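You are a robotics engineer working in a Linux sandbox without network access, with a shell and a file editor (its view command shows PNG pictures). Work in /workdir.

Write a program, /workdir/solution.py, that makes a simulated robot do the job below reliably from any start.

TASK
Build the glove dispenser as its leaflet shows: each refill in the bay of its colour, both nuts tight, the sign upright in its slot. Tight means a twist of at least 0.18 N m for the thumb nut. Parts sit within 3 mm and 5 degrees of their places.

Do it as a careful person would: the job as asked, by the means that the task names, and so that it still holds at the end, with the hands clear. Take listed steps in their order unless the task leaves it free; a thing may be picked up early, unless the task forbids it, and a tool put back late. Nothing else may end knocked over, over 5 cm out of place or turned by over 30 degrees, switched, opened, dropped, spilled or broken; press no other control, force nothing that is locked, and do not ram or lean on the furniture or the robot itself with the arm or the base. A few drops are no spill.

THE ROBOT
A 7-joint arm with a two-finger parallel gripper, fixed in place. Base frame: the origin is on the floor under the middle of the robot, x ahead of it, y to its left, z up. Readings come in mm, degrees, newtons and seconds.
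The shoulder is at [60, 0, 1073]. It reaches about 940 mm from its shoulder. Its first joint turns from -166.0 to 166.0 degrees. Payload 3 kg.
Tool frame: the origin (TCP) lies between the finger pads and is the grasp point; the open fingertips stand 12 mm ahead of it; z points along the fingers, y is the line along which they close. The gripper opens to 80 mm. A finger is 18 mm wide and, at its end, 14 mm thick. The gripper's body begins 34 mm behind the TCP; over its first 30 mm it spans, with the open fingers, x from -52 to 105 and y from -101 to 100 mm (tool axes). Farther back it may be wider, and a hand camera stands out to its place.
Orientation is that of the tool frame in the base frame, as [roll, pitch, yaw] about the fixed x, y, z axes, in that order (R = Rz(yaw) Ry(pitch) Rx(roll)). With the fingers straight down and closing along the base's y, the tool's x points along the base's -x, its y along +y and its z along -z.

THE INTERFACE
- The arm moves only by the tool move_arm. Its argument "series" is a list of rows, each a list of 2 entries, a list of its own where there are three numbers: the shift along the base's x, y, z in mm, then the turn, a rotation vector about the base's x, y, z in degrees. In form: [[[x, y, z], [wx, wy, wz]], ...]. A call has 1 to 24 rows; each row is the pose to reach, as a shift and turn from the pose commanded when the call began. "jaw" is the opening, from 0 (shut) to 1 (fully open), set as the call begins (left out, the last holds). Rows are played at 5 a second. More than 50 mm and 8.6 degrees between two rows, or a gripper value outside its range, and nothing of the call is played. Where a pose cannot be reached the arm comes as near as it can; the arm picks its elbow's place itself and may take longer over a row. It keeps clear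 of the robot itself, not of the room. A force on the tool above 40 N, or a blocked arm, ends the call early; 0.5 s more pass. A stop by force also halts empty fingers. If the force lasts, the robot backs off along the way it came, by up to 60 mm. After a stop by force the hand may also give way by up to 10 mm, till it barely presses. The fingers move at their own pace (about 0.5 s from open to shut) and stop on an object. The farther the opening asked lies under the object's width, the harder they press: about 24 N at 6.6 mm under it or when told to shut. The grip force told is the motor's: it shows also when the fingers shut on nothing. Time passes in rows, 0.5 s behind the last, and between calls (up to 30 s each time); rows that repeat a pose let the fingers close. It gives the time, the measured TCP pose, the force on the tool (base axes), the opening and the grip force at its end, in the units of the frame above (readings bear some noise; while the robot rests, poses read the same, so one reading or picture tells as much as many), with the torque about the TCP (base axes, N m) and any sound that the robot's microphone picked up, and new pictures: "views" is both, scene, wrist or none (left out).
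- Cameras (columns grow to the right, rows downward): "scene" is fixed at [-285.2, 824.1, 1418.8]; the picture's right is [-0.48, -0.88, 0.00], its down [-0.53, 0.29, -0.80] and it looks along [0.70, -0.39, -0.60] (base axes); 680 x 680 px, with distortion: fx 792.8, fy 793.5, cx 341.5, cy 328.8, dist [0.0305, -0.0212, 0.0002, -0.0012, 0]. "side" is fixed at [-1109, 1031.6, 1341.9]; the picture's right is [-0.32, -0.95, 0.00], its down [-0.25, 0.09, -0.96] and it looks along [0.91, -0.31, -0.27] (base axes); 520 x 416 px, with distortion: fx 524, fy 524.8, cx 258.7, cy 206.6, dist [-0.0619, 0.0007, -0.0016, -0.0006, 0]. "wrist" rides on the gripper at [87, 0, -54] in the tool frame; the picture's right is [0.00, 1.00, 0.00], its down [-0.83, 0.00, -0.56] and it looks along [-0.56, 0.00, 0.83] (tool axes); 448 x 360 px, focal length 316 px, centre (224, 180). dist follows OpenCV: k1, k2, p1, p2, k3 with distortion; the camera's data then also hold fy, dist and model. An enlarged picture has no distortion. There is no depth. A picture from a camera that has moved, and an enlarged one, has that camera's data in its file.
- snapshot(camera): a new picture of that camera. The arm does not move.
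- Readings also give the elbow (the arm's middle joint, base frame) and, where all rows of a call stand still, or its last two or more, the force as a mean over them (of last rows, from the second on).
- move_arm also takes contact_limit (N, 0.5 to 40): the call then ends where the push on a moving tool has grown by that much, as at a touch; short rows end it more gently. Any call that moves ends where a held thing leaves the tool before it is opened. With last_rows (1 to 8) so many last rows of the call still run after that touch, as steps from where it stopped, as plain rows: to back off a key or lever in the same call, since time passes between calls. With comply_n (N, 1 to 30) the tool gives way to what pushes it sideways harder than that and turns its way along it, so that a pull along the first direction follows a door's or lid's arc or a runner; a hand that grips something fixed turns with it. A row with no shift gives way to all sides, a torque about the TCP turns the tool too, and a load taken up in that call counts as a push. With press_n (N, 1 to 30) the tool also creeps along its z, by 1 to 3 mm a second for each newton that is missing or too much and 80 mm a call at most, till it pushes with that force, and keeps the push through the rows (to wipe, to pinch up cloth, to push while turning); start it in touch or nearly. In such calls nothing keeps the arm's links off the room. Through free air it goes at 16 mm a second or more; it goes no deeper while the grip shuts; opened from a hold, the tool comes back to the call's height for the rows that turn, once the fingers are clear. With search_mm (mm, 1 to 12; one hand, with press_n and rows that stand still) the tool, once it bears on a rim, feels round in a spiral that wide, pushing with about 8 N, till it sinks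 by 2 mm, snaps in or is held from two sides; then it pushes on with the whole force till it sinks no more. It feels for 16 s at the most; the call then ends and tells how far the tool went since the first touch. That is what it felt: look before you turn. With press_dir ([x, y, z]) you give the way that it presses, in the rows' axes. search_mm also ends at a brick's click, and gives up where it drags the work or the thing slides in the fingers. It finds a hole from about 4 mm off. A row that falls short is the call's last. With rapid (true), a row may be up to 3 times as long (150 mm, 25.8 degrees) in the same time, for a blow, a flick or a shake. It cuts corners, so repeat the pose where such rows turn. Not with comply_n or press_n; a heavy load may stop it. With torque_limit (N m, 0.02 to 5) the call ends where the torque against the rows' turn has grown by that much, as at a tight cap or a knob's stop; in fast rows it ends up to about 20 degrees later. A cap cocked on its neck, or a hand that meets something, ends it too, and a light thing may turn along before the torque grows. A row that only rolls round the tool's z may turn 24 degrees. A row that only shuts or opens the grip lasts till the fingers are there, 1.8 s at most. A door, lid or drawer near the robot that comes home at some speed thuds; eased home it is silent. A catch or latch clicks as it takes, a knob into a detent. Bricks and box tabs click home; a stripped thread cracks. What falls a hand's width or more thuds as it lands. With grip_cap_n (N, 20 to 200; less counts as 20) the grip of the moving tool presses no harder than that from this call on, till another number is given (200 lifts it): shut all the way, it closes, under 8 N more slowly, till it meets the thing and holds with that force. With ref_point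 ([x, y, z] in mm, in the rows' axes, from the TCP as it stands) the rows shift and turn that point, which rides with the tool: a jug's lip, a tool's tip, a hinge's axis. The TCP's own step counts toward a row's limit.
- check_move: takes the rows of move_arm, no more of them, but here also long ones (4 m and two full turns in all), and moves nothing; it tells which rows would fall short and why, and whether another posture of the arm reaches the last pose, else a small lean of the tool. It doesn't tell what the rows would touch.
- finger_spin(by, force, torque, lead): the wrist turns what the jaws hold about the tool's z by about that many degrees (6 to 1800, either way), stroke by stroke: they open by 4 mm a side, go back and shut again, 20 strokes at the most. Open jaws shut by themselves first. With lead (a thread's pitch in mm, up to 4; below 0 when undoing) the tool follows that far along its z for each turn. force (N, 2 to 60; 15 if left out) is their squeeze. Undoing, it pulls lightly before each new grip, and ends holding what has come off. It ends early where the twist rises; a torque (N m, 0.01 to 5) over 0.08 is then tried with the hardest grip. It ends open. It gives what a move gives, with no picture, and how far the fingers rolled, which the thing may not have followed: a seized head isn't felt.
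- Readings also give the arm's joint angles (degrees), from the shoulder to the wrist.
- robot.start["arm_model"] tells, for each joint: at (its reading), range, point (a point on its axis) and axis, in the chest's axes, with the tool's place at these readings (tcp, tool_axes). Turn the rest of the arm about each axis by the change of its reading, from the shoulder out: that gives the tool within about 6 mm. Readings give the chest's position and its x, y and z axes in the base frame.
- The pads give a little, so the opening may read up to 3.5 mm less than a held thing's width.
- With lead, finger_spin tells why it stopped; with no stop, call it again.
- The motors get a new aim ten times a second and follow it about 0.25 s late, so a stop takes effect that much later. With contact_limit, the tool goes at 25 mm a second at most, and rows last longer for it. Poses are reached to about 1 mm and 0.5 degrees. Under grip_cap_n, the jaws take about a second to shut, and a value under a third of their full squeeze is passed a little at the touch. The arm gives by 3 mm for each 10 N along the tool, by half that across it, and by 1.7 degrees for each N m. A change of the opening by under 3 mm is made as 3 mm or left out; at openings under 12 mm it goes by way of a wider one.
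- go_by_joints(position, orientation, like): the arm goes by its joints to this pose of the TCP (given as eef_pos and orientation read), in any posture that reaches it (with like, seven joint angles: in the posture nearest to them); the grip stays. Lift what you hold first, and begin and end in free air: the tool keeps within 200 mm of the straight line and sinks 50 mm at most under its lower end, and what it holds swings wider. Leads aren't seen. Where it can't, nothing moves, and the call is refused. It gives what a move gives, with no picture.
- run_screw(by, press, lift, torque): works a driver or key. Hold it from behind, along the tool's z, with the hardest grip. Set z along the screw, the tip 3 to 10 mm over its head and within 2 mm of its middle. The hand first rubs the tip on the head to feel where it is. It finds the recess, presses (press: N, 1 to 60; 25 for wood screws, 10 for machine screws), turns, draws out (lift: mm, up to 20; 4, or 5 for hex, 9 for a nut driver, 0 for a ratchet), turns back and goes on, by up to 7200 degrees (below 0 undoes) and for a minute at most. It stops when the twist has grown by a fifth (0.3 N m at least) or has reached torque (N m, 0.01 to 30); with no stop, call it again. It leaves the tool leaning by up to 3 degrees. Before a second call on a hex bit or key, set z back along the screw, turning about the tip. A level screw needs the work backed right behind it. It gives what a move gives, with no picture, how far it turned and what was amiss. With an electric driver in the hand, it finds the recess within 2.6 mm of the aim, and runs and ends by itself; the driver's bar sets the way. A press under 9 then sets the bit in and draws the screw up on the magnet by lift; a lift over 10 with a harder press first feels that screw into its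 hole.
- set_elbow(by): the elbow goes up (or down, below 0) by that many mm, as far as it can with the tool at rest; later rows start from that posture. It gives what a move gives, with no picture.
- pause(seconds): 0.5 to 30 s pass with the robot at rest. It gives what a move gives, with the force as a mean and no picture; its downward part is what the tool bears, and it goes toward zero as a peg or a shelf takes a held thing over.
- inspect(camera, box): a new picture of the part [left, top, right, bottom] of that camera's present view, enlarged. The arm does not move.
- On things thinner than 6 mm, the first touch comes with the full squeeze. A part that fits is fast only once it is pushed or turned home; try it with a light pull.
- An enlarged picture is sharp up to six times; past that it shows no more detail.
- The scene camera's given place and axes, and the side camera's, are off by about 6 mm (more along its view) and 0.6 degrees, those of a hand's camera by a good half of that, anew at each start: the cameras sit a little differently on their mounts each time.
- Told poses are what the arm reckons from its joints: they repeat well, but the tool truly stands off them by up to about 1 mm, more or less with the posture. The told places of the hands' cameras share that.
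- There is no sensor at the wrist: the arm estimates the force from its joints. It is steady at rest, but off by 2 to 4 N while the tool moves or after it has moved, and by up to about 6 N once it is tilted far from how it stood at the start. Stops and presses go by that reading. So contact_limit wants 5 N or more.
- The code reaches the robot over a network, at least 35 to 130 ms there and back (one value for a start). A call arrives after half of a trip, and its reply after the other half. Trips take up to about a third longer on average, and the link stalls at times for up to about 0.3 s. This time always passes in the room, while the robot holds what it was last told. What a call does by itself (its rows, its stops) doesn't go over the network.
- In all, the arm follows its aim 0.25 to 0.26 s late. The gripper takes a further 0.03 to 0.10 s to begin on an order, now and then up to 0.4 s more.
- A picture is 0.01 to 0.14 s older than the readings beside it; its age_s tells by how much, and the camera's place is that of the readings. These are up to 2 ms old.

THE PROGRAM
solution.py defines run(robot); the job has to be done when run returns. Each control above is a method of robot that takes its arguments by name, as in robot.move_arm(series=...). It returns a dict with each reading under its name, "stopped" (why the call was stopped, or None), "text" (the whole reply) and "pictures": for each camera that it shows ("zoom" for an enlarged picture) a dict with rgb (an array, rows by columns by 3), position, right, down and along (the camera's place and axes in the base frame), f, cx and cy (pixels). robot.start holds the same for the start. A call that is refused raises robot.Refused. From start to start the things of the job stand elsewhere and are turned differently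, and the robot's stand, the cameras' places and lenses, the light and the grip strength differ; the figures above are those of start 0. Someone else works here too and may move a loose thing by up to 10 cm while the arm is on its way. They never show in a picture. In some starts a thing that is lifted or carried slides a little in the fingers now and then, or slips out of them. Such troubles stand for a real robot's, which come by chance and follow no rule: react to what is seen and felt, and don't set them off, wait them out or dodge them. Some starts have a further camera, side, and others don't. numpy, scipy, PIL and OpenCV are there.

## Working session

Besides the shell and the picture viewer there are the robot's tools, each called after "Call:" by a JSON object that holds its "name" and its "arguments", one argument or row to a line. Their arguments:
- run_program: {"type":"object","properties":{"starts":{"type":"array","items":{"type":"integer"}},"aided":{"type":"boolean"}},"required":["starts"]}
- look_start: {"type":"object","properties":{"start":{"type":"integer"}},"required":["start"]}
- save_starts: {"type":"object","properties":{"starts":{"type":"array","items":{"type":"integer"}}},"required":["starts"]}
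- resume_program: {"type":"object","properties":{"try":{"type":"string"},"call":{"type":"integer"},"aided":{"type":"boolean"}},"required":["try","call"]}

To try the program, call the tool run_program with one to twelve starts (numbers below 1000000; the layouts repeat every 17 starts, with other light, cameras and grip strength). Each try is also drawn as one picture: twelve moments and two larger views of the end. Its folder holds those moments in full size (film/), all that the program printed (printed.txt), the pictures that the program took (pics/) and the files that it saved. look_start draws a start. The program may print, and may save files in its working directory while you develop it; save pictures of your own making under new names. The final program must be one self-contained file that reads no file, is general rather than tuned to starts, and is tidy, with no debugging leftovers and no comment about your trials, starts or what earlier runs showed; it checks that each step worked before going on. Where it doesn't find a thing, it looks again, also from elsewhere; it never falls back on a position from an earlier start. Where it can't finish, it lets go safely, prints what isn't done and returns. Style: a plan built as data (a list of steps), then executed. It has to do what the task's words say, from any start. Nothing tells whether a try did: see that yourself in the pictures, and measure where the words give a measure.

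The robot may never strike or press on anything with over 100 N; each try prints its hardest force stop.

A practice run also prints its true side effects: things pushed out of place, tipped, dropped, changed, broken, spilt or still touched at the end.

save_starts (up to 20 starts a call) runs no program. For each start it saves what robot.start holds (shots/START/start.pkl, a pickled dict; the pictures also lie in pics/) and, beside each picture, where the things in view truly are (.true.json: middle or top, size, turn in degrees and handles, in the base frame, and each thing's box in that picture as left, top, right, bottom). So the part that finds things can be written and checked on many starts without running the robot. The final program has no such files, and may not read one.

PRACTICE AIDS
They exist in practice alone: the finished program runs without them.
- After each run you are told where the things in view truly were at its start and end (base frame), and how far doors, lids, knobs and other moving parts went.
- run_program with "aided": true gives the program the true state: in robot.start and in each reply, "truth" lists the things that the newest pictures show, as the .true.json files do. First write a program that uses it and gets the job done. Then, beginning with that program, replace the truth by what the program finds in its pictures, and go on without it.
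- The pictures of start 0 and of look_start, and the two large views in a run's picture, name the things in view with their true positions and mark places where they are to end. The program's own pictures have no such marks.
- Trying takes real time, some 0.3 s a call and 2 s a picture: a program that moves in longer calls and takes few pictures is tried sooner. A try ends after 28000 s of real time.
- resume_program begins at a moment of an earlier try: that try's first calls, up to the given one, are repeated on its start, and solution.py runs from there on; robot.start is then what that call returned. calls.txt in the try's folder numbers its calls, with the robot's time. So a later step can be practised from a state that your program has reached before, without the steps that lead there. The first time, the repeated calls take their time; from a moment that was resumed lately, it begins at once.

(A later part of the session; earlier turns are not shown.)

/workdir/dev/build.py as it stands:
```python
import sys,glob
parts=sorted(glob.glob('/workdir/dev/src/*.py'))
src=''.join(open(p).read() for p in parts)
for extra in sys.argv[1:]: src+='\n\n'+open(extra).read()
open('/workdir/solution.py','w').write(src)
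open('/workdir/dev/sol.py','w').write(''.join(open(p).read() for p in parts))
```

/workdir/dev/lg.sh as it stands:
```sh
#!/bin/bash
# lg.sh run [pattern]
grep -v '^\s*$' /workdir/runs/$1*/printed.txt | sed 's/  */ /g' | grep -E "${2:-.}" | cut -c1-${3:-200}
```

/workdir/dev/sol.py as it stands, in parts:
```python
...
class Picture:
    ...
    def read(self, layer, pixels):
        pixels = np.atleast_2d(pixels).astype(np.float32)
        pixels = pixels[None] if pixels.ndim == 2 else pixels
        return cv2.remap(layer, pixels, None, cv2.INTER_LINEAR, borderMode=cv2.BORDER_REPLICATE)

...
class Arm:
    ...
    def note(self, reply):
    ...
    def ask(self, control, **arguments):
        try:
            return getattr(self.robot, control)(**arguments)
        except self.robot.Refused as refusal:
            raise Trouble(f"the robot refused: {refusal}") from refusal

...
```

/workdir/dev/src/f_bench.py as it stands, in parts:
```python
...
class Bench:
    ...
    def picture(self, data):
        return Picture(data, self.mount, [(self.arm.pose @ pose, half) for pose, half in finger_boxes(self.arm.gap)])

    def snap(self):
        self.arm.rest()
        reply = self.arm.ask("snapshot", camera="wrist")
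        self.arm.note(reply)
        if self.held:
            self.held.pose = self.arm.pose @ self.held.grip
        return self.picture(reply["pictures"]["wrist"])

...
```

Call:
{"name": "run_program", "arguments": {
  "starts": [9,10,11,12,13,14,15,16,18,19,20,21],
  "aided": true
}}

```text
start 9: the program ran to its end; ended at 6 s after 6 calls; force stops 0; side effects: none; picture: runs/023_start9/film.png
truly, at the start (base frame, mm): dispenser base middle [338.0, 371.0, 774.0], turned 73.0 degrees; side cheek middle [91.0, 542.0, 760.0], turned -46.0 degrees; side cheek middle [147.0, 484.0, 760.0], turned -46.0 degrees; blue glove refill middle [185.0, 669.0, 760.0], turned -46.0 degrees; green glove refill middle [231.0, 622.0, 760.0], turned -46.0 degrees; orange glove refill middle [277.0, 575.0, 760.0], turned -46.0 degrees; keeper bar middle [515.0, 208.0, 729.0], turned 40.0 degrees; gloves sign middle [625.0, 178.0, 791.0], turned 40.0 degrees; thumb nut middle [526.0, 102.0, 731.0], turned -50.0 degrees; thumb nut middle [480.0, 63.0, 731.0], turned -50.0 degrees; refill tray middle [175.0, 567.0, 725.0], turned -46.0 degrees
truly, at the end (base frame, mm): dispenser base middle [338.0, 371.0, 774.0], turned 73.0 degrees; side cheek middle [91.0, 542.0, 760.0], turned -46.0 degrees; side cheek middle [147.0, 484.0, 760.0], turned -46.0 degrees; blue glove refill middle [185.0, 669.0, 760.0], turned -46.0 degrees; green glove refill middle [231.0, 622.0, 760.0], turned -46.0 degrees; orange glove refill middle [277.0, 575.0, 760.0], turned -46.0 degrees; keeper bar middle [515.0, 208.0, 729.0], turned 40.0 degrees; gloves sign middle [625.0, 178.0, 791.0], turned 40.0 degrees; thumb nut middle [526.0, 102.0, 731.0], turned -50.0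 degrees; thumb nut middle [480.0, 63.0, 731.0], turned -50.0 degrees; refill tray middle [175.0, 567.0, 725.0], turned -46.0 degrees; dispenser fittings tray middle [546.0, 171.0, 729.0], turned -50.0 degrees

start 10: the program ran to its end; ended at 7 s after 6 calls; force stops 0; side effects: none; picture: runs/023_start10/film.png
truly, at the start (base frame, mm): dispenser base middle [382.0, 492.0, 774.0], turned -157.0 degrees; side cheek middle [96.0, 637.0, 760.0], turned -47.0 degrees; side cheek middle [150.0, 578.0, 760.0], turned -47.0 degrees; blue glove refill middle [192.0, 762.0, 760.0], turned -47.0 degrees; green glove refill middle [237.0, 714.0, 760.0], turned -47.0 degrees; orange glove refill middle [282.0, 665.0, 760.0], turned -47.0 degrees; keeper bar middle [527.0, 295.0, 729.0], turned 28.0 degrees; gloves sign middle [628.0, 242.0, 791.0], turned 28.0 degrees; thumb nut middle [515.0, 189.0, 731.0], turned -62.0 degrees; thumb nut middle [462.0, 161.0, 731.0], turned -62.0 degrees; refill tray middle [180.0, 660.0, 725.0], turned -47.0 degrees
truly, at the end (base frame, mm): dispenser base middle [382.0, 492.0, 774.0], turned -157.0 degrees; side cheek middle [96.0, 637.0, 760.0], turned -47.0 degrees; side cheek middle [150.0, 578.0, 760.0], turned -47.0 degrees; blue glove refill middle [192.0, 762.0, 760.0], turned -47.0 degrees; green glove refill middle [237.0, 714.0, 760.0], turned -47.0 degrees; orange glove refill middle [282.0, 665.0, 760.0], turned -47.0 degrees; keeper bar middle [527.0, 295.0, 729.0], turned 28.0 degrees; gloves sign middle [628.0, 242.0, 791.0], turned 28.0 degrees; thumb nut middle [515.0, 189.0, 731.0], turned -62.0 degrees; thumb nut middle [462.0, 161.0, 731.0], turned -62.0 degrees; refill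 tray middle [180.0, 660.0, 725.0], turned -47.0 degrees; desk organiser middle [511.0, 854.0, 776.0], turned -45.0 degrees; upper organiser drawer middle [445.0, 913.0, 789.0], slid to 0.0 (shut 0.0, open 145.0); dispenser fittings tray middle [550.0, 252.0, 729.0], turned -62.0 degrees; lower organiser drawer middle [445.0, 913.0, 739.0], slid to 0.0 (shut 0.0, open 145.0); glove dispenser leaflet middle [750.0, 549.0, 853.0], turned -48.0 degrees
truly, parts that move: upper organiser drawer slides from 0 (shut) to 145 (open) mm: 0 at the start, 0 to 0 on the way, 0 at the end; lower organiser drawer slides from 0 (shut) to 145 (open) mm: 0 at the start, 0 to 0 on the way, 0 at the end

start 11: the program ran to its end; ended at 5 s after 5 calls; force stops 0; side effects: none; picture: runs/023_start11/film.png
truly, at the start (base frame, mm): dispenser base middle [318.0, 563.0, 774.0], turned -48.0 degrees; side cheek middle [6.0, 664.0, 760.0], turned -48.0 degrees; side cheek middle [59.0, 605.0, 760.0], turned -48.0 degrees; blue glove refill middle [104.0, 788.0, 760.0], turned -48.0 degrees; green glove refill middle [148.0, 739.0, 760.0], turned -48.0 degrees; orange glove refill middle [192.0, 690.0, 760.0], turned -48.0 degrees; keeper bar middle [479.0, 406.0, 729.0], turned 39.0 degrees; gloves sign middle [588.0, 374.0, 791.0], turned 39.0 degrees; thumb nut middle [487.0, 300.0, 731.0], turned -51.0 degrees; thumb nut middle [440.0, 263.0, 731.0], turned -51.0 degrees; dispenser fittings tray middle [509.0, 369.0, 729.0], turned -51.0 degrees
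truly, at the end (base frame, mm): dispenser base middle [318.0, 563.0, 774.0], turned -48.0 degrees; side cheek middle [6.0, 664.0, 760.0], turned -48.0 degrees; side cheek middle [59.0, 605.0, 760.0], turned -48.0 degrees; blue glove refill middle [104.0, 788.0, 760.0], turned -48.0 degrees; green glove refill middle [148.0, 739.0, 760.0], turned -48.0 degrees; orange glove refill middle [192.0, 690.0, 760.0], turned -48.0 degrees; keeper bar middle [479.0, 406.0, 729.0], turned 39.0 degrees; gloves sign middle [588.0, 374.0, 791.0], turned 39.0 degrees; thumb nut middle [487.0, 300.0, 731.0], turned -51.0 degrees; thumb nut middle [440.0, 263.0, 731.0], turned -51.0 degrees; refill tray middle [90.0, 687.0, 725.0], turned -48.0 degrees; dispenser fittings tray middle [509.0, 369.0, 729.0], turned -51.0 degrees

start 12: the program ran to its end; ended at 7 s after 6 calls; force stops 0; side effects: none; picture: runs/023_start12/film.png
truly, at the start (base frame, mm): dispenser base middle [297.0, 553.0, 774.0], turned -155.0 degrees; side cheek middle [16.0, 692.0, 760.0], turned -47.0 degrees; side cheek middle [71.0, 634.0, 760.0], turned -47.0 degrees; blue glove refill middle [111.0, 818.0, 760.0], turned -47.0 degrees; green glove refill middle [157.0, 770.0, 760.0], turned -47.0 degrees; orange glove refill middle [202.0, 722.0, 760.0], turned -47.0 degrees; keeper bar middle [423.0, 342.0, 729.0], turned 51.0 degrees; gloves sign middle [536.0, 334.0, 791.0], turned 51.0 degrees; thumb nut middle [454.0, 240.0, 731.0], turned -39.0 degrees; thumb nut middle [416.0, 193.0, 731.0], turned -39.0 degrees
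truly, at the end (base frame, mm): dispenser base middle [297.0, 553.0, 774.0], turned -155.0 degrees; side cheek middle [16.0, 692.0, 760.0], turned -47.0 degrees; side cheek middle [71.0, 634.0, 760.0], turned -47.0 degrees; blue glove refill middle [111.0, 818.0, 760.0], turned -47.0 degrees; green glove refill middle [157.0, 770.0, 760.0], turned -47.0 degrees; orange glove refill middle [202.0, 722.0, 760.0], turned -47.0 degrees; keeper bar middle [423.0, 342.0, 729.0], turned 51.0 degrees; gloves sign middle [536.0, 334.0, 791.0], turned 51.0 degrees; thumb nut middle [454.0, 240.0, 731.0], turned -39.0 degrees; thumb nut middle [416.0, 193.0, 731.0], turned -39.0 degrees; refill tray middle [100.0, 716.0, 725.0], turned -47.0 degrees; dispenser fittings tray middle [460.0, 312.0, 729.0], turned -39.0 degrees; desk organiser middle [441.0, 925.0, 776.0], turned -45.0 degrees

start 13: the program ran to its end; ended at 7 s after 6 calls; force stops 0; side effects: none; picture: runs/023_start13/film.png
truly, at the start (base frame, mm): dispenser base middle [442.0, 470.0, 774.0], turned -49.0 degrees; side cheek middle [209.0, 657.0, 760.0], turned -41.0 degrees; side cheek middle [270.0, 605.0, 760.0], turned -41.0 degrees; blue glove refill middle [291.0, 792.0, 760.0], turned -41.0 degrees; green glove refill middle [341.0, 749.0, 760.0], turned -41.0 degrees; orange glove refill middle [391.0, 706.0, 760.0], turned -41.0 degrees; keeper bar middle [621.0, 326.0, 729.0], turned 48.0 degrees; gloves sign middle [733.0, 313.0, 791.0], turned 48.0 degrees; thumb nut middle [647.0, 223.0, 731.0], turned -42.0 degrees; thumb nut middle [607.0, 178.0, 731.0], turned -42.0 degrees; dispenser fittings tray middle [657.0, 294.0, 729.0], turned -42.0 degrees
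truly, at the end (base frame, mm): dispenser base middle [442.0, 470.0, 774.0], turned -49.0 degrees; side cheek middle [209.0, 657.0, 760.0], turned -41.0 degrees; side cheek middle [270.0, 605.0, 760.0], turned -41.0 degrees; blue glove refill middle [291.0, 792.0, 760.0], turned -41.0 degrees; green glove refill middle [341.0, 749.0, 760.0], turned -41.0 degrees; orange glove refill middle [391.0, 706.0, 760.0], turned -41.0 degrees; keeper bar middle [621.0, 326.0, 729.0], turned 48.0 degrees; gloves sign middle [733.0, 313.0, 791.0], turned 48.0 degrees; thumb nut middle [647.0, 223.0, 731.0], turned -42.0 degrees; thumb nut middle [607.0, 178.0, 731.0], turned -42.0 degrees; refill tray middle [291.0, 690.0, 725.0], turned -41.0 degrees; dispenser fittings tray middle [657.0, 294.0, 729.0], turned -42.0 degrees

start 14: the program ran to its end; ended at 7 s after 6 calls; force stops 0; side effects: none; picture: runs/023_start14/film.png
truly, at the start (base frame, mm): dispenser base middle [421.0, 531.0, 774.0], turned -39.0 degrees; side cheek middle [126.0, 660.0, 760.0], turned -45.0 degrees; side cheek middle [183.0, 604.0, 760.0], turned -45.0 degrees; blue glove refill middle [218.0, 789.0, 760.0], turned -45.0 degrees; green glove refill middle [265.0, 742.0, 760.0], turned -45.0 degrees; orange glove refill middle [312.0, 696.0, 760.0], turned -45.0 degrees; keeper bar middle [571.0, 348.0, 729.0], turned 52.0 degrees; gloves sign middle [684.0, 342.0, 791.0], turned 52.0 degrees; thumb nut middle [603.0, 247.0, 731.0], turned -38.0 degrees; thumb nut middle [566.0, 200.0, 731.0], turned -38.0 degrees
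truly, at the end (base frame, mm): dispenser base middle [421.0, 531.0, 774.0], turned -39.0 degrees; side cheek middle [126.0, 660.0, 760.0], turned -45.0 degrees; side cheek middle [183.0, 604.0, 760.0], turned -45.0 degrees; blue glove refill middle [218.0, 789.0, 760.0], turned -45.0 degrees; green glove refill middle [265.0, 742.0, 760.0], turned -45.0 degrees; orange glove refill middle [312.0, 696.0, 760.0], turned -45.0 degrees; keeper bar middle [571.0, 348.0, 729.0], turned 52.0 degrees; gloves sign middle [684.0, 342.0, 791.0], turned 52.0 degrees; thumb nut middle [603.0, 247.0, 731.0], turned -38.0 degrees; thumb nut middle [566.0, 200.0, 731.0], turned -38.0 degrees; refill tray middle [210.0, 687.0, 725.0], turned -45.0 degrees; dispenser fittings tray middle [609.0, 319.0, 729.0], turned -38.0 degrees; glove dispenser leaflet middle [786.0, 593.0, 853.0], turned -45.0 degrees

start 15: the program ran to its end; ended at 6 s after 6 calls; force stops 0; side effects: none; picture: runs/023_start15/film.png
truly, at the start (base frame, mm): dispenser base middle [498.0, 463.0, 774.0], turned 24.0 degrees; side cheek middle [198.0, 562.0, 760.0], turned -44.0 degrees; side cheek middle [255.0, 507.0, 760.0], turned -44.0 degrees; blue glove refill middle [288.0, 693.0, 760.0], turned -44.0 degrees; green glove refill middle [335.0, 647.0, 760.0], turned -44.0 degrees; orange glove refill middle [382.0, 601.0, 760.0], turned -44.0 degrees; keeper bar middle [604.0, 258.0, 729.0], turned 55.0 degrees; gloves sign middle [717.0, 258.0, 791.0], turned 55.0 degrees; thumb nut middle [642.0, 158.0, 731.0], turned -35.0 degrees; thumb nut middle [608.0, 109.0, 731.0], turned -35.0 degrees; refill tray middle [281.0, 591.0, 725.0], turned -44.0 degrees
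truly, at the end (base frame, mm): dispenser base middle [498.0, 463.0, 774.0], turned 24.0 degrees; side cheek middle [198.0, 562.0, 760.0], turned -44.0 degrees; side cheek middle [255.0, 507.0, 760.0], turned -44.0 degrees; blue glove refill middle [288.0, 693.0, 760.0], turned -44.0 degrees; green glove refill middle [335.0, 647.0, 760.0], turned -44.0 degrees; orange glove refill middle [382.0, 601.0, 760.0], turned -44.0 degrees; keeper bar middle [604.0, 258.0, 729.0], turned 55.0 degrees; gloves sign middle [717.0, 258.0, 791.0], turned 55.0 degrees; thumb nut middle [642.0, 158.0, 731.0], turned -35.0 degrees; thumb nut middle [608.0, 109.0, 731.0], turned -35.0 degrees; refill tray middle [281.0, 591.0, 725.0], turned -44.0 degrees; desk organiser middle [582.0, 784.0, 776.0], turned -45.0 degrees; upper organiser drawer middle [516.0, 842.0, 789.0], slid to 0.0 (shut 0.0, open 145.0); lower organiser drawer middle [516.0, 842.0, 739.0], slid to 0.0 (shut 0.0, open 145.0); glove dispenser leaflet middle [823.0, 499.0, 853.0], turned -45.0 degrees; dispenser fittings tray middle [643.0, 230.0, 729.0], turned -35.0 degrees
truly, parts that move: upper organiser drawer slides from 0 (shut) to 145 (open) mm: 0 at the start, 0 to 0 on the way, 0 at the end; lower organiser drawer slides from 0 (shut) to 145 (open) mm: 0 at the start, 0 to 0 on the way, 0 at the end

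start 16: the program ran to its end; ended at 6 s after 6 calls; force stops 0; side effects: none; picture: runs/023_start16/film.png
truly, at the start (base frame, mm): dispenser base middle [553.0, 375.0, 774.0], turned -48.0 degrees; side cheek middle [329.0, 586.0, 760.0], turned -47.0 degrees; side cheek middle [384.0, 527.0, 760.0], turned -47.0 degrees; blue glove refill middle [426.0, 711.0, 760.0], turned -47.0 degrees; green glove refill middle [471.0, 663.0, 760.0], turned -47.0 degrees; orange glove refill middle [516.0, 614.0, 760.0], turned -47.0 degrees; keeper bar middle [775.0, 248.0, 729.0], turned 27.0 degrees; gloves sign middle [875.0, 195.0, 791.0], turned 27.0 degrees; thumb nut middle [762.0, 143.0, 731.0], turned -63.0 degrees; thumb nut middle [708.0, 116.0, 731.0], turned -63.0 degrees; refill tray middle [414.0, 610.0, 725.0], turned -47.0 degrees
truly, at the end (base frame, mm): dispenser base middle [553.0, 375.0, 774.0], turned -48.0 degrees; side cheek middle [329.0, 586.0, 760.0], turned -47.0 degrees; side cheek middle [384.0, 527.0, 760.0], turned -47.0 degrees; blue glove refill middle [426.0, 711.0, 760.0], turned -47.0 degrees; green glove refill middle [471.0, 663.0, 760.0], turned -47.0 degrees; orange glove refill middle [516.0, 614.0, 760.0], turned -47.0 degrees; keeper bar middle [775.0, 248.0, 729.0], turned 27.0 degrees; gloves sign middle [875.0, 195.0, 791.0], turned 27.0 degrees; thumb nut middle [762.0, 143.0, 731.0], turned -63.0 degrees; thumb nut middle [708.0, 116.0, 731.0], turned -63.0 degrees

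start 18: the program ran to its end; ended at 8 s after 6 calls; force stops 0; side effects: none; picture: runs/023_start18/film.png
truly, at the start (base frame, mm): dispenser base middle [266.0, 627.0, 774.0], turned 45.0 degrees; side cheek middle [-45.0, 710.0, 760.0], turned -47.0 degrees; side cheek middle [9.0, 651.0, 760.0], turned -47.0 degrees; blue glove refill middle [52.0, 834.0, 760.0], turned -47.0 degrees; green glove refill middle [97.0, 786.0, 760.0], turned -47.0 degrees; orange glove refill middle [141.0, 737.0, 760.0], turned -47.0 degrees; keeper bar middle [423.0, 500.0, 729.0], turned 39.0 degrees; gloves sign middle [532.0, 469.0, 791.0], turned 39.0 degrees; thumb nut middle [432.0, 394.0, 731.0], turned -51.0 degrees; thumb nut middle [386.0, 356.0, 731.0], turned -51.0 degrees; dispenser fittings tray middle [453.0, 463.0, 729.0], turned -51.0 degrees; loose stack of plastic gloves middle [659.0, 309.0, 723.0], its own corners [[571.0, 316.0, 722.0], [663.0, 220.0, 723.0], [755.0, 326.0, 723.0], [649.0, 404.0, 722.0]], 100% lying open
truly, at the end (base frame, mm): dispenser base middle [266.0, 627.0, 774.0], turned 45.0 degrees; side cheek middle [-45.0, 710.0, 760.0], turned -47.0 degrees; side cheek middle [9.0, 651.0, 760.0], turned -47.0 degrees; blue glove refill middle [52.0, 834.0, 760.0], turned -47.0 degrees; green glove refill middle [97.0, 786.0, 760.0], turned -47.0 degrees; orange glove refill middle [141.0, 737.0, 760.0], turned -47.0 degrees; keeper bar middle [423.0, 500.0, 729.0], turned 39.0 degrees; gloves sign middle [532.0, 469.0, 791.0], turned 39.0 degrees; thumb nut middle [432.0, 394.0, 731.0], turned -51.0 degrees; thumb nut middle [386.0, 356.0, 731.0], turned -51.0 degrees; refill tray middle [39.0, 733.0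, 725.0], turned -47.0 degrees; dispenser fittings tray middle [453.0, 463.0, 729.0], turned -51.0 degrees; desk organiser middle [370.0, 995.0, 776.0], turned -45.0 degrees; upper organiser drawer middle [304.0, 1054.0, 789.0], slid to 0.0 (shut 0.0, open 145.0); glove dispenser leaflet middle [619.0, 701.0, 853.0], turned -45.0 degrees
truly, parts that move: upper organiser drawer slides from 0 (shut) to 145 (open) mm: 0 at the start, 0 to 0 on the way, 0 at the end

start 19: the program ran to its end; ended at 6 s after 6 calls; force stops 0; side effects: none; picture: runs/023_start19/film.png
truly, at the start (base frame, mm): dispenser base middle [423.0, 446.0, 774.0], turned -46.0 degrees; side cheek middle [206.0, 652.0, 760.0], turned -46.0 degrees; side cheek middle [262.0, 594.0, 760.0], turned -46.0 degrees; blue glove refill middle [300.0, 779.0, 760.0], turned -46.0 degrees; green glove refill middle [346.0, 732.0, 760.0], turned -46.0 degrees; orange glove refill middle [392.0, 684.0, 760.0], turned -46.0 degrees; keeper bar middle [624.0, 339.0, 729.0], turned 54.0 degrees; gloves sign middle [737.0, 337.0, 791.0], turned 54.0 degrees; thumb nut middle [660.0, 239.0, 731.0], turned -36.0 degrees; thumb nut middle [625.0, 190.0, 731.0], turned -36.0 degrees
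truly, at the end (base frame, mm): dispenser base middle [423.0, 446.0, 774.0], turned -46.0 degrees; side cheek middle [206.0, 652.0, 760.0], turned -46.0 degrees; side cheek middle [262.0, 594.0, 760.0], turned -46.0 degrees; blue glove refill middle [300.0, 779.0, 760.0], turned -46.0 degrees; green glove refill middle [346.0, 732.0, 760.0], turned -46.0 degrees; orange glove refill middle [392.0, 684.0, 760.0], turned -46.0 degrees; keeper bar middle [624.0, 339.0, 729.0], turned 54.0 degrees; gloves sign middle [737.0, 337.0, 791.0], turned 54.0 degrees; thumb nut middle [660.0, 239.0, 731.0], turned -36.0 degrees; thumb nut middle [625.0, 190.0, 731.0], turned -36.0 degrees; refill tray middle [290.0, 677.0, 725.0], turned -46.0 degrees; dispenser fittings tray middle [663.0, 311.0, 729.0], turned -36.0 degrees

start 20: the program ran to its end; ended at 5 s after 5 calls; force stops 0; side effects: none; picture: runs/023_start20/film.png
truly, at the start (base frame, mm): dispenser base middle [435.0, 538.0, 774.0], turned 65.0 degrees; side cheek middle [122.0, 624.0, 760.0], turned -43.0 degrees; side cheek middle [181.0, 569.0, 760.0], turned -43.0 degrees; blue glove refill middle [211.0, 755.0, 760.0], turned -43.0 degrees; green glove refill middle [259.0, 709.0, 760.0], turned -43.0 degrees; orange glove refill middle [307.0, 664.0, 760.0], turned -43.0 degrees; keeper bar middle [599.0, 355.0, 729.0], turned 39.0 degrees; gloves sign middle [708.0, 324.0, 791.0], turned 39.0 degrees; thumb nut middle [609.0, 249.0, 731.0], turned -51.0 degrees; thumb nut middle [562.0, 211.0, 731.0], turned -51.0 degrees; refill tray middle [205.0, 653.0, 725.0], turned -43.0 degrees
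truly, at the end (base frame, mm): dispenser base middle [435.0, 538.0, 774.0], turned 65.0 degrees; side cheek middle [122.0, 624.0, 760.0], turned -43.0 degrees; side cheek middle [181.0, 569.0, 760.0], turned -43.0 degrees; blue glove refill middle [211.0, 755.0, 760.0], turned -43.0 degrees; green glove refill middle [259.0, 709.0, 760.0], turned -43.0 degrees; orange glove refill middle [307.0, 664.0, 760.0], turned -43.0 degrees; keeper bar middle [599.0, 355.0, 729.0], turned 39.0 degrees; gloves sign middle [708.0, 324.0, 791.0], turned 39.0 degrees; thumb nut middle [609.0, 249.0, 731.0], turned -51.0 degrees; thumb nut middle [562.0, 211.0, 731.0], turned -51.0 degrees; refill tray middle [205.0, 653.0, 725.0], turned -43.0 degrees; desk organiser middle [547.0, 889.0, 776.0], turned -45.0 degrees; upper organiser drawer middle [481.0, 948.0, 789.0], slid to 0.0 (shut 0.0, open 145.0); dispenser fittings tray middle [630.0, 318.0, 729.0], turned -51.0 degrees
truly, parts that move: upper organiser drawer slides from 0 (shut) to 145 (open) mm: 0 at the start, 0 to 0 on the way, 0 at the end

start 21: the program ran to its end; ended at 6 s after 6 calls; force stops 0; side effects: none; picture: runs/023_start21/film.png
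truly, at the start (base frame, mm): dispenser base middle [468.0, 521.0, 774.0], turned -138.0 degrees; side cheek middle [150.0, 600.0, 760.0], turned -51.0 degrees; side cheek middle [200.0, 538.0, 760.0], turned -51.0 degrees; blue glove refill middle [256.0, 718.0, 760.0], turned -51.0 degrees; green glove refill middle [297.0, 666.0, 760.0], turned -51.0 degrees; orange glove refill middle [338.0, 615.0, 760.0], turned -51.0 degrees; keeper bar middle [611.0, 338.0, 729.0], turned 35.0 degrees; gloves sign middle [718.0, 300.0, 791.0], turned 35.0 degrees; thumb nut middle [613.0, 232.0, 731.0], turned -55.0 degrees; thumb nut middle [564.0, 197.0, 731.0], turned -55.0 degrees; refill tray middle [236.0, 618.0, 725.0], turned -51.0 degrees
truly, at the end (base frame, mm): dispenser base middle [468.0, 521.0, 774.0], turned -138.0 degrees; side cheek middle [150.0, 600.0, 760.0], turned -51.0 degrees; side cheek middle [200.0, 538.0, 760.0], turned -51.0 degrees; blue glove refill middle [256.0, 718.0, 760.0], turned -51.0 degrees; green glove refill middle [297.0, 666.0, 760.0], turned -51.0 degrees; orange glove refill middle [338.0, 615.0, 760.0], turned -51.0 degrees; keeper bar middle [611.0, 338.0, 729.0], turned 35.0 degrees; gloves sign middle [718.0, 300.0, 791.0], turned 35.0 degrees; thumb nut middle [613.0, 232.0, 731.0], turned -55.0 degrees; thumb nut middle [564.0, 197.0, 731.0], turned -55.0 degrees; refill tray middle [236.0, 618.0, 725.0], turned -51.0 degrees; dispenser fittings tray middle [639.0, 299.0, 729.0], turned -55.0 degrees; desk organiser middle [582.0, 854.0, 776.0], turned -45.0 degrees; upper organiser drawer middle [516.0, 913.0, 789.0], slid to 0.0 (shut 0.0, open 145.0); glove dispenser leaflet middle [820.0, 545.0, 853.0], turned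 -46.0 degrees; lower organiser drawer middle [516.0, 913.0, 739.0], slid to 0.0 (shut 0.0, open 145.0)
truly, parts that move: upper organiser drawer slides from 0 (shut) to 145 (open) mm: 0 at the start, 0 to 0 on the way, 0 at the end; lower organiser drawer slides from 0 (shut) to 145 (open) mm: 0 at the start, 0 to 0 on the way, 0 at the end
```

```bash
cd /workdir && dev/lg.sh 023_start9 . 220
```

```text
wall 09:13:29
> find_base
 TRUE dispenser base [338.0, 371.0, 774.0] 73.0 0
 TRUE side cheek [91.0, 542.0, 760.0] -46.0 0
 TRUE side cheek [147.0, 484.0, 760.0] -46.0 0
 TRUE blue glove refill [185.0, 669.0, 760.0] -46.0 0
 TRUE green glove refill [231.0, 622.0, 760.0] -46.0 0
 TRUE orange glove refill [277.0, 575.0, 760.0] -46.0 0
 TRUE keeper bar [515.0, 208.0, 729.0] 40.0 0
 TRUE gloves sign [625.0, 178.0, 791.0] 40.0 0
 TRUE thumb nut [526.0, 102.0, 731.0] -50.0 0
 TRUE thumb nut [480.0, 63.0, 731.0] -50.0 0
 TRUE refill tray [175.0, 567.0, 725.0] -46.0 0
 #1 t1 move_a 2 [[0.0, 0.0, 0.0], [0.0, 0.0, 0.0]] {'jaw': 1.0} -> [147.3, 500.3, 1064.1] F[-0.1, -0.2, -0.1] g79.9/0.1 q7 80.1 ez 1396 
 SPOT (0.87, np.float64(0.91), array([346.82, 385.36, 734.87]), 72.33)
> calibrate
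 TRUE dispenser fittings tray [546.0, 171.0, 729.0] -50.0 0
 #3 t3 move_a 6 [[129.5, -91.0, -121.0], [0.7, 4.2, -18.9]] {'jaw': 1.0} -> [277.7, 409.1, 943.1] F[0.3, -1.3, 0.4] g79.9/0.1 q7 75.9 ez 1392 
 #4 t4 pause {'seconds': 0.5} -> [277.3, 409.4, 943.3] F[0.3, -1.4, 0.3] g79.9/0.1 q7 76.0 ez 1392 
 #5 t6 pause {'seconds': 0.5} -> [277.3, 409.4, 943.2] F[0.2, -1.2, 0.4] g79.9/0.1 q7 76.0 ez 1392 
44, in carry_out
 getattr(builder, step.action)(step.thing)
 ~~~~~~~~~~~~~~~~~~~~~~~~~~~~~^^^^^^^^^^^^
 File "solution.py", line 1460, in calibrate
 self.bench.calibrate()
 ~~~~~~~~~~~~~~~~~~~~^^
 File "solution.py", line 1623, in w
 r = fn(self, *a, **k)
 File "solution.py", line 994, in calibrate
 picture = self.look_at(self.base[:3, 3], side, 310, tilt)
 File "solution.py", line 930, in look_at
 return self.snap()
 ~~~~~~~~~^^
 File "solution.py", line 888, in snap
 self.arm.note(reply)
 ~~~~~~~~~~~~~^^^^^^^
 File "solution.py", line 659, in note
 self.pose = shift(*reply["eef_pos"])
 ~~~~~^^^^^^^^^^^
KeyError: 'eef_pos'
cpu 1.269217159 wall 09:13:37
​ 
```

```bash
cd /workdir && python - <<'EOF'
def sub(path, old, new, count=1):
    s=open(path).read(); assert old in s, (path, old); open(path,'w').write(s.replace(old,new,count))
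F='dev/src/f_bench.py'
sub(F,'''        reply = self.arm.ask("snapshot", camera="wrist")
        self.arm.note(reply)
''','')
sub(F,'return self.picture(reply["pictures"]["wrist"])','return self.picture(self.arm.ask("snapshot", camera="wrist")["pictures"]["wrist"])')
EOF
python dev/build.py dev/dbg.py; rm -rf runs/023_*/pics runs/023_*/film; df -h /workdir | tail -1
```

```text
/dev/vda        252G  2.1G   80G   3% /
```

Call:
{"name": "run_program", "arguments": {
  "starts": [9,10,12],
  "aided": true
}}

```text
start 9: the program ran to its end; ended at 851 s after 506 calls; force stops 1, the hardest at 40 N; side effects: none; picture: runs/024_start9/film.png
truly, at the start (base frame, mm): dispenser base middle [338.0, 371.0, 774.0], turned 73.0 degrees; side cheek middle [91.0, 542.0, 760.0], turned -46.0 degrees; side cheek middle [147.0, 484.0, 760.0], turned -46.0 degrees; blue glove refill middle [185.0, 669.0, 760.0], turned -46.0 degrees; green glove refill middle [231.0, 622.0, 760.0], turned -46.0 degrees; orange glove refill middle [277.0, 575.0, 760.0], turned -46.0 degrees; keeper bar middle [515.0, 208.0, 729.0], turned 40.0 degrees; gloves sign middle [625.0, 178.0, 791.0], turned 40.0 degrees; thumb nut middle [526.0, 102.0, 731.0], turned -50.0 degrees; thumb nut middle [480.0, 63.0, 731.0], turned -50.0 degrees; refill tray middle [175.0, 567.0, 725.0], turned -46.0 degrees
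truly, at the end (base frame, mm): dispenser base middle [338.0, 371.0, 774.0], turned 72.0 degrees; side cheek middle [305.0, 267.0, 768.0], turned -108.0 degrees; side cheek middle [371.0, 475.0, 768.0], turned -107.0 degrees; blue glove refill middle [319.0, 314.0, 768.0], turned -107.0 degrees; green glove refill middle [337.0, 370.0, 768.0], turned -107.0 degrees; orange glove refill middle [357.0, 428.0, 768.0], turned -108.0 degrees; keeper bar middle [296.0, 385.0, 810.0], turned 72.0 degrees; gloves sign middle [625.0, 178.0, 791.0], turned 40.0 degrees; thumb nut middle [329.0, 488.0, 823.0], turned -125.0 degrees; thumb nut middle [263.0, 280.0, 822.0], turned -70.0 degrees; refill tray middle [175.0, 567.0, 725.0], turned -46.0 degrees; desk organiser middle [512.0, 783.0, 776.0], turned -45.0 degrees; upper organiser drawer middle [446.0, 842.0, 789.0], slid to 0.0 (shut 0.0, open 145.0); lower organiser drawer middle [446.0, 842.0, 739.0], slid to 0.0 (shut 0.0, open 145.0); glove dispenser leaflet middle [716.0, 434.0, 853.0], turned -50.0 degrees; dispenser fittings tray middle [546.0, 171.0, 729.0], turned -50.0 degrees
truly, parts that move: upper organiser drawer slides from 0 (shut) to 145 (open) mm: 0 at the start, 0 to 0 on the way, 0 at the end; lower organiser drawer slides from 0 (shut) to 145 (open) mm: 0 at the start, 0 to 0 on the way, 0 at the end

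start 10: the program ran to its end; ended at 1014 s after 525 calls; force stops 1, the hardest at 40 N; side effects: none; picture: runs/024_start10/film.png
truly, at the start (base frame, mm): dispenser base middle [382.0, 492.0, 774.0], turned -157.0 degrees; side cheek middle [96.0, 637.0, 760.0], turned -47.0 degrees; side cheek middle [150.0, 578.0, 760.0], turned -47.0 degrees; blue glove refill middle [192.0, 762.0, 760.0], turned -47.0 degrees; green glove refill middle [237.0, 714.0, 760.0], turned -47.0 degrees; orange glove refill middle [282.0, 665.0, 760.0], turned -47.0 degrees; keeper bar middle [527.0, 295.0, 729.0], turned 28.0 degrees; gloves sign middle [628.0, 242.0, 791.0], turned 28.0 degrees; thumb nut middle [515.0, 189.0, 731.0], turned -62.0 degrees; thumb nut middle [462.0, 161.0, 731.0], turned -62.0 degrees; refill tray middle [180.0, 660.0, 725.0], turned -47.0 degrees
truly, at the end (base frame, mm): dispenser base middle [381.0, 489.0, 774.0], turned -157.0 degrees; side cheek middle [282.0, 446.0, 768.0], turned 24.0 degrees; side cheek middle [482.0, 532.0, 768.0], turned 23.0 degrees; blue glove refill middle [437.0, 513.0, 768.0], turned 23.0 degrees; green glove refill middle [382.0, 489.0, 768.0], turned 23.0 degrees; orange glove refill middle [327.0, 464.0, 768.0], turned 23.0 degrees; keeper bar middle [399.0, 448.0, 810.0], turned -157.0 degrees; gloves sign middle [410.0, 420.0, 800.0], turned -157.0 degrees; thumb nut middle [299.0, 405.0, 822.0], turned 31.0 degrees; thumb nut middle [499.0, 492.0, 822.0], turned 55.0 degrees; refill tray middle [180.0, 660.0, 725.0], turned -47.0 degrees
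truly, parts that move: upper organiser drawer slides from 0 (shut) to 145 (open) mm: 0 at the start, 0 to 0 on the way, 0 at the end; lower organiser drawer slides from 0 (shut) to 145 (open) mm: 0 at the start, 0 to 0 on the way, 0 at the end

start 12: the program ran to its end; ended at 1158 s after 706 calls; force stops 0; side effects: none; picture: runs/024_start12/film.png
truly, at the start (base frame, mm): dispenser base middle [297.0, 553.0, 774.0], turned -155.0 degrees; side cheek middle [16.0, 692.0, 760.0], turned -47.0 degrees; side cheek middle [71.0, 634.0, 760.0], turned -47.0 degrees; blue glove refill middle [111.0, 818.0, 760.0], turned -47.0 degrees; green glove refill middle [157.0, 770.0, 760.0], turned -47.0 degrees; orange glove refill middle [202.0, 722.0, 760.0], turned -47.0 degrees; keeper bar middle [423.0, 342.0, 729.0], turned 51.0 degrees; gloves sign middle [536.0, 334.0, 791.0], turned 51.0 degrees; thumb nut middle [454.0, 240.0, 731.0], turned -39.0 degrees; thumb nut middle [416.0, 193.0, 731.0], turned -39.0 degrees
truly, at the end (base frame, mm): dispenser base middle [297.0, 552.0, 774.0], turned -155.0 degrees; side cheek middle [198.0, 506.0, 768.0], turned 25.0 degrees; side cheek middle [395.0, 599.0, 768.0], turned 25.0 degrees; blue glove refill middle [351.0, 578.0, 768.0], turned -155.0 degrees; green glove refill middle [297.0, 553.0, 768.0], turned 25.0 degrees; orange glove refill middle [243.0, 526.0, 768.0], turned 25.0 degrees; keeper bar middle [316.0, 513.0, 810.0], turned 26.0 degrees; gloves sign middle [536.0, 334.0, 791.0], turned 51.0 degrees; thumb nut middle [217.0, 466.0, 824.0], turned 80.0 degrees; thumb nut middle [414.0, 559.0, 822.0], turned 68.0 degrees; refill tray middle [100.0, 716.0, 725.0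], turned -47.0 degrees; dispenser fittings tray middle [460.0, 312.0, 729.0], turned -39.0 degrees
truly, parts that move: upper organiser drawer slides from 0 (shut) to 145 (open) mm: 0 at the start, 0 to 0 on the way, 0 at the end; lower organiser drawer slides from 0 (shut) to 145 (open) mm: 0 at the start, 0 to 0 on the way, 0 at the end
```

```bash
cd /workdir && for s in 9 10 12; do echo == $s; dev/lg.sh 024_start$s "^!|^> (fit|tighten|feel|straighten|recover|put_back|give)|HEIGHT|Could|Not done|built|force on the tool|Error|cpu" 170 | tr '\n' '|' | sed 's/> //g; s/HEIGHT //g' | sed -E 's/([0-9]\.[0-9]{2})[0-9]+/\1/g'; echo; done
```

```text
== 9
fit left cheek| #83 t121 move_a 24 [[-0.0, -0.0, -95.2], [0.0, 0.0, 0.0]] {'contact_limit': 10} -[307.6, 266.2, 794.6] F[0.1, -1.7, -1.5] g18.0/41.1 q7 52.9 ez 1369 stopped in row 24:| TEXT wrist_torque: [0.19, 0.0, -0.14] | stops so far: 1, the hardest at 40 N | stopped in row 24: the force on the tool passed its limit at 40 N (the readings are from a|fit right cheek|fit blue refill|fit green refill|fit orange refill|fit keeper bar| #300 t368 move_a 6 [[-0.0, -0.0, -21.9], [0.0, 0.0, 0.0]] {'contact_limit': 10} -[281.9, 338.0, 822.2] F[-1.0, -2.1, 0.9] g23.5/40.9 q7 -21.2 ez 1373 stopped in row 6:| TEXT wrist_torque: [0.1, -0.12, 0.07] | stops so far: 1, the hardest at 40 N | stopped in row 6: the force on the tool changed by as much as was asked; the commanded pos|straighten| #306 t375 move_a 7 [[-0.0, -0.0, -12.2], [0.0, 0.0, 0.0]] {'contact_limit': 15.0} -[282.1, 338.7, 822.3] F[-1.2, -3.6, 0.3] g23.5/40.8 q7 -18.0 ez 1372 stopped in row | TEXT wrist_torque: [0.47, -0.18, 0.24] | stops so far: 1, the hardest at 40 N | stopped in row 7: the force on the tool changed by as much as was asked; the commanded po|straighten|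 #310 t379 move_a 5 [[-0.0, -0.0, -9.1], [0.0, 0.0, 0.0]] {'contact_limit': 15.0} -[281.9, 338.5, 822.2] F[0.7, -1.8, 0.8] g23.5/41.0 q7 -16.4 ez 1371 stopped in row 5:| TEXT wrist_torque: [0.32, 0.02, 0.02] | stops so far: 1, the hardest at 40 N | stopped in row 5: the force on the tool changed by as much as was asked; the commanded pos|feel_round|fit left thumb nut| #357 t432 move_a 3 [[-0.0, -0.0, -5.9], [0.0, 0.0, 0.0]] {'contact_limit': 10} -[264.0, 279.3, 838.9] F[0.1, -0.6, 0.7] g24.5/41.1 q7 72.5 ez 1392 stopped in row 3: th| TEXT wrist_torque: [0.25, -0.02, 0.11] | stops so far: 1, the hardest at 40 N | stopped in row 3: the force on the tool changed by as much as was asked; the commanded po|tighten left thumb nut| follow_nut 6.00| follow_nut 3.29| follow_nut 0.67| follow_nut -0.02| stands_fast True|fit right thumb nut|tighten right thumb nut| follow_nut 5.90| follow_nut 2.91| follow_nut 0.48|! stands_fast: Trouble the arm fell short|recover|tighten right thumb nut| follow_nut 0.17|! stands_fast: Trouble the arm fell short|recover|tighten right thumb nut| follow_nut 0.22|! stands_fast: Trouble the arm fell short|recover|tighten right thumb nut| follow_nut 0.18|! stands_fast: Trouble the arm fell short|recover|tighten right thumb nut| follow_nut 0.09|! stands_fast: Trouble the arm fell short|recover|tighten right thumb nut| follow_nut 0.31|! stands_fast: Trouble the arm fell short|give_up|Could not tighten the right thumb nut: the arm fell short.|Not done: tighten the right thumb nut; fit the sign; check the dispenser; withdraw the hand|cpu 44.31 wall 09:33:38|
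== 10
fit left cheek|fit right cheek|fit blue refill|fit green refill|fit orange refill| #236 t311 move_a 5 [[-0.0, -0.0, -8.8], [0.0, 0.0, 0.0]] {'contact_limit': 10} -[327.1, 470.6, 799.2] F[-0.3, -2.8, 1.8] g39.5/42.9 q7 -47.9 ez 1318 stopped in row 5: | TEXT wrist_torque: [0.2, -0.07, 0.06] | stopped in row 5: the force on the tool changed by as much as was asked; the commanded pose now lies on the row's line, as far al| #240 t314 move_a 2 [[0.0, 0.0, 0.0], [0.0, 0.0, 0.0]] {'jaw': 0.55} -[327.1, 469.1, 798.7] F[-0.6, -1.4, 0.8] g48.7/0.1 q7 -48.3 ez 1318 stopped in row 1: the force on| TEXT mean force: [-0.09, -3.04, 4.22] | wrist_torque: [0.09, -0.11, 0.01] | stops so far: 1, the hardest at 40 N | stopped in row 1: the force on the tool passed its lim|fit keeper bar| #280 t362 move_a 6 [[-0.0, -0.0, -22.0], [0.0, 0.0, 0.0]] {'contact_limit': 10} -[444.6, 471.1, 828.2] F[0.3, -0.5, 0.2] g23.5/43.0 q7 -143.3 ez 1297 stopped in row 6:| TEXT wrist_torque: [0.11, 0.02, 0.06] | stops so far: 1, the hardest at 40 N | stopped in row 6: the force on the tool changed by as much as was asked; the commanded pos|straighten| #287 t370 move_a 8 [[-0.0, -0.0, -15.2], [0.0, 0.0, 0.0]] {'contact_limit': 15.0} -[444.8, 471.4, 828.8] F[-1.1, -0.7, 2.9] g23.5/42.5 q7 -142.7 ez 1298 stopped in row| TEXT wrist_torque: [-0.08, 0.07, 0.01] | stops so far: 1, the hardest at 40 N | stopped in row 7: the force on the tool changed by as much as was asked; the commanded po|feel_round|fit left thumb nut|tighten left thumb nut| follow_nut 6.63| follow_nut 3.26| follow_nut 0.59| stands_fast False| follow_nut 0.41| stands_fast True|fit right thumb nut|tighten right thumb nut| follow_nut 6.57| follow_nut 3.18| follow_nut 0.88| follow_nut 0.69| stands_fast True|fit sign| #490 t920 move_a 5 [[-0.0, -0.0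, -9.0], [0.0, 0.0, 0.0]] {'contact_limit': 10} -[424.0, 425.7, 868.1] F[0.0, -1.7, 1.2] g4.0/43.2 q7 -158.5 ez 1342 stopped in row 5: t| TEXT wrist_torque: [0.19, 0.07, -0.04] | stops so far: 1, the hardest at 40 N | stopped in row 5: the force on the tool changed by as much as was asked; the commanded po|feel_round|straighten| #501 t938 move_a 6 [[-0.0, -0.0, -11.6], [0.0, 0.0, 0.0]] {'contact_limit': 15.0} -[431.9, 430.6, 862.5] F[-1.9, -1.5, 4.0] g4.0/43.4 q7 -161.7 ez 1324 stopped in row | TEXT wrist_torque: [0.13, -0.19, -0.01] | stops so far: 1, the hardest at 40 N | stopped in row 5: the force on the tool changed by as much as was asked; the commanded p|feel_round|feel_round|feel_round|The dispenser is built.|cpu 46.65 wall 09:39:55|
== 12
fit left cheek|! take: Trouble stopped in row 5: the held thing left the tool; the commanded pose is now the measured one|recover|fit left cheek|fit right cheek|! line_up: Trouble stopped in row 4: the held thing left the tool; the commanded pose is now the measured one|recover|fit right cheek|fit blue refill|fit green refill|fit orange refill|fit keeper bar| #397 t495 move_a 6 [[-0.0, -0.0, -22.2], [0.0, 0.0, 0.0]] {'contact_limit': 10} -[272.1, 493.4, 818.3] F[-0.7, -2.0, -1.0] g23.8/38.0 q7 60.3 ez 1320 stopped in row 6:| TEXT wrist_torque: [0.03, 0.05, -0.09] | stopped in row 6: the force on the tool changed by as much as was asked; the commanded pose now lies on the row's line, as far a|fit left thumb nut|tighten left thumb nut| follow_nut 6.38| follow_nut 3.10| follow_nut 0.45| stands_fast False| follow_nut 0.03| stands_fast True|fit right thumb nut| #539 t804 move_a 3 [[-0.0, -0.0, -5.2], [0.0, 0.0, 0.0]] {'contact_limit': 10} -[216.7, 467.0, 836.8] F[-0.7, -0.2, 1.4] g24.6/38.5 q7 -33.3 ez 1352 stopped in row 3: | TEXT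 wrist_torque: [-0.08, -0.1, 0.2] | stopped in row 3: the force on the tool changed by as much as was asked; the commanded pose now lies on the row's line, as far al|tighten right thumb nut| follow_nut 5.86| follow_nut 2.59| follow_nut 1.49|! stands_fast: Trouble the arm fell short|recover|tighten right thumb nut| follow_nut 1.99| follow_nut 1.70|! stands_fast: Trouble the arm fell short|recover|tighten right thumb nut| follow_nut 1.90| follow_nut 1.70|! stands_fast: Trouble the arm fell short|recover|tighten right thumb nut| follow_nut 2.04| follow_nut 1.69|! stands_fast: Trouble the arm fell short|recover|tighten right thumb nut| follow_nut 1.73| follow_nut 1.46|! stands_fast: Trouble the arm fell short|recover|tighten right thumb nut| follow_nut 1.80| follow_nut 1.49|! stands_fast: Trouble the arm fell short|give_up|Could not tighten the right thumb nut: the arm fell short.|Not done: tighten the right thumb nut; fit the sign; check the dispenser; withdraw the hand|cpu 76.74 wall 09:40:30|
```

```bash
cd /workdir && dev/lg.sh 024_start12 . 200 | grep -B4 -A4 -E "^! (take|line_up)" | grep -v TEXT; echo; dev/lg.sh 024_start12 . 200 | grep -B12 -m1 "^! stands_fast" ; dev/lg.sh 024_start9 . 200 | grep -B5 -m1 "^! stands_fast"; dev/lg.sh 024_start12 . 200 | awk '/> tighten right/{c++} c==1' | grep -E "finger|TEXT|TRUE|HEI"
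```

```text
 #58 t86 move_a 7 [[-0.0, -0.0, -30.9], [0.0, 0.0, 0.0]] {'contact_limit': 7} -> [72.5, 633.8, 785.6] F[-0.5, -0.5, 1.2] g35.9/0.1 q7 59.7 ez 1257 
 #59 t88 move_a 2 [[0.0, 0.0, 0.0], [0.0, 0.0, 0.0]] {'jaw': 0.0} -> [72.7, 633.4, 785.3] F[-1.2, -0.7, 1.0] g17.9/38.0 q7 59.8 ez 1257 
 #60 t89 move_a 5 [[0.0, 0.0, 25.0], [0.0, 0.0, 0.0]] -> [72.7, 634.0, 810.3] F[-1.2, 0.6, -0.9] g0.0/29.5 q7 58.9 ez 1271 stopped in row 5: the held thing left the tool; the commanded pose is now the
! take: Trouble stopped in row 5: the held thing left the tool; the commanded pose is now the measured one
> recover
 #61 t90 pause {'seconds': 0.5} -> [72.7, 634.0, 810.4] F[-0.9, 0.9, -0.8] g0.0/29.0 q7 58.9 ez 1271 
 #62 t92 move_a 2 [[0.0, 0.0, 0.0], [0.0, 0.0, 0.0]] {'jaw': 0.15} -> [72.6, 634.0, 810.4] F[-0.9, 0.9, -0.8] g12.1/0.1 q7 58.9 ez 1271 
 #63 t94 move_a 11 [[0.0, 0.0, 80.7], [0.0, 0.0, 0.0]] -> [72.6, 633.4, 891.1] F[0.2, -0.4, -1.1] g12.1/0.1 q7 56.1 ez 1309 
--
> line_up
 TRUE side cheek [18.0, 691.0, 761.0] -46.0 2
 #144 t203 move_a 6 [[0.0, 0.0, 135.7], [0.0, 0.0, 0.0]] -> [16.4, 692.5, 906.5] F[0.6, -0.8, -1.5] g0.0/27.2 q7 61.8 ez 1272 stopped in row 4: the held thing left the tool; the commanded pose is now 
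! line_up: Trouble stopped in row 4: the held thing left the tool; the commanded pose is now the measured one
> recover
 #145 t204 pause {'seconds': 0.5} -> [16.4, 692.5, 906.6] F[0.5, -0.4, -1.2] g0.0/27.3 q7 61.8 ez 1272 
 #146 t205 move_a 2 [[0.0, 0.0, 0.0], [0.0, 0.0, 0.0]] {'jaw': 0.15} -> [16.4, 692.5, 906.6] F[0.4, -0.4, -1.3] g12.1/0.1 q7 61.8 ez 1272 
 #147 t206 move_a 1 [[0.0, 0.0, 5.0], [0.0, 0.0, 0.0]] -> [16.5, 692.7, 911.5] F[0.0, -1.4, -2.6] g12.1/0.0 q7 61.7 ez 1274 

 FIT93 see_loose x9 sup 0.82 col 1.00 seen 0.82 moved [ 1.37 0.7 -0.79 0.16 -0.03 0. ] at [219.03 464.63 823.57] yaw -154.38 pics [568, 569]
 #570 t946 move_a 2 [[0.0, 0.0, -0.9], [-0.4, -0.1, 0.0]] -> [216.7, 465.5, 834.0] F[-0.6, -0.5, 1.3] g24.6/37.8 q7 119.3 ez 1317 
 #571 t947 move_a 2 [[0.0, 0.0, 0.0], [-0.3, 0.1, 0.0]] -> [216.7, 465.5, 834.0] F[-0.8, -0.4, 1.3] g24.6/38.0 q7 119.3 ez 1317 
 #572 t948 move_a 2 [[0.0, 0.0, 0.0], [-0.3, 0.1, 0.0]] -> [216.7, 465.5, 833.9] F[-0.5, -0.5, 1.2] g24.6/37.5 q7 119.2 ez 1317 
 #573 t949 move_a 2 [[0.0, 0.0, 0.0], [-0.4, 0.1, 0.0]] -> [216.7, 465.5, 833.9] F[-0.4, -0.1, 1.3] g24.6/38.4 q7 119.2 ez 1317 
 #574 t950 move_a 2 [[0.0, 0.0, 0.0], [-0.4, 0.1, 0.0]] -> [216.7, 465.5, 833.9] F[-0.5, -0.2, 1.2] g24.6/37.8 q7 119.2 ez 1317 
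 #575 t950 move_a 2 [[0.0, 0.0, 0.0], [-0.3, 0.1, 0.0]] -> [216.7, 465.5, 833.9] F[-0.5, -0.2, 1.2] g24.6/38.5 q7 119.2 ez 1317 
 #576 t952 move_a 2 [[0.0, 0.0, 0.0], [-0.4, 0.1, 0.0]] -> [216.7, 465.5, 833.9] F[-0.6, -0.3, 1.4] g24.6/37.9 q7 119.2 ez 1317 
 #577 t952 move_a 2 [[0.0, 0.0, 0.0], [2.1, -0.8, -0.0]] -> [216.7, 465.3, 833.9] F[0.4, 0.8, 0.4] g24.6/38.3 q7 117.8 ez 1319 
 HEIGHT follow_nut 1.4991104054684001
> stands_fast
 #578 t953 move_a 23 [[0.0, 0.0, 0.0], [-1.7, 3.7, -160.5]] -> [216.7, 465.3, 833.9] F[-0.6, 0.1, 0.1] g24.6/37.7 q7 118.5 ez 1319 
! stands_fast: Trouble the arm fell short
 #455 t807 move_a 2 [[0.0, 0.0, -0.1], [-0.6, -0.8, 0.0]] -> [329.1, 487.8, 833.9] F[1.2, -1.4, -1.1] g38.4/0.0 q7 118.4 ez 1312 
 #456 t808 move_a 2 [[0.0, 0.0, 0.0], [0.1, 0.0, -0.2]] -> [329.0, 487.9, 834.0] F[2.1, -1.8, -0.6] g38.4/0.0 q7 118.0 ez 1310 
 HEIGHT follow_nut 0.4840342791820831
> stands_fast
 #457 t809 move_a 23 [[0.0, 0.0, 0.0], [0.3, -0.3, -160.4]] -> [328.6, 488.6, 834.5] F[0.9, -0.9, -0.6] g38.4/0.1 q7 118.5 ez 1179 
! stands_fast: Trouble the arm fell short
 HEIGHT follow_nut 5.8653067066883295
 TRUE thumb nut [218.0, 466.0, 825.0] 81.0 0
 #549 t876 finger {'by': 1800, 'force': 60, 'torque': 0.35, 'lead': 1.0} -> [216.9, 466.4, 835.0] F[0.0, -0.4, 1.3] g38.6/0.2 q7 118.9 ez 1353 
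 TEXT mean force: [-0.12, -0.43, 1.07] | wrist_torque: [0.07, -0.09, 0.24] | fingers rolled: 1070.0 | strokes: 7
 HEIGHT follow_nut 2.5924017133980897
 TRUE side cheek [395.0, 599.0, 768.0] 25.0 0
 #566 t943 finger {'by': 1221, 'force': 60, 'torque': 0.35, 'lead': 1.0} -> [216.7, 465.5, 834.0] F[0.9, 1.0, 1.3] g24.6/38.4 q7 119.2 ez 1317 the arm has no room for the strokes
 TEXT wrist_torque: [-0.02, 0.07, 0.04] | fingers rolled: 361.0 | strokes: 9 | stopped: the arm has no room for the strokes
 HEIGHT follow_nut 1.4991104054684001
```

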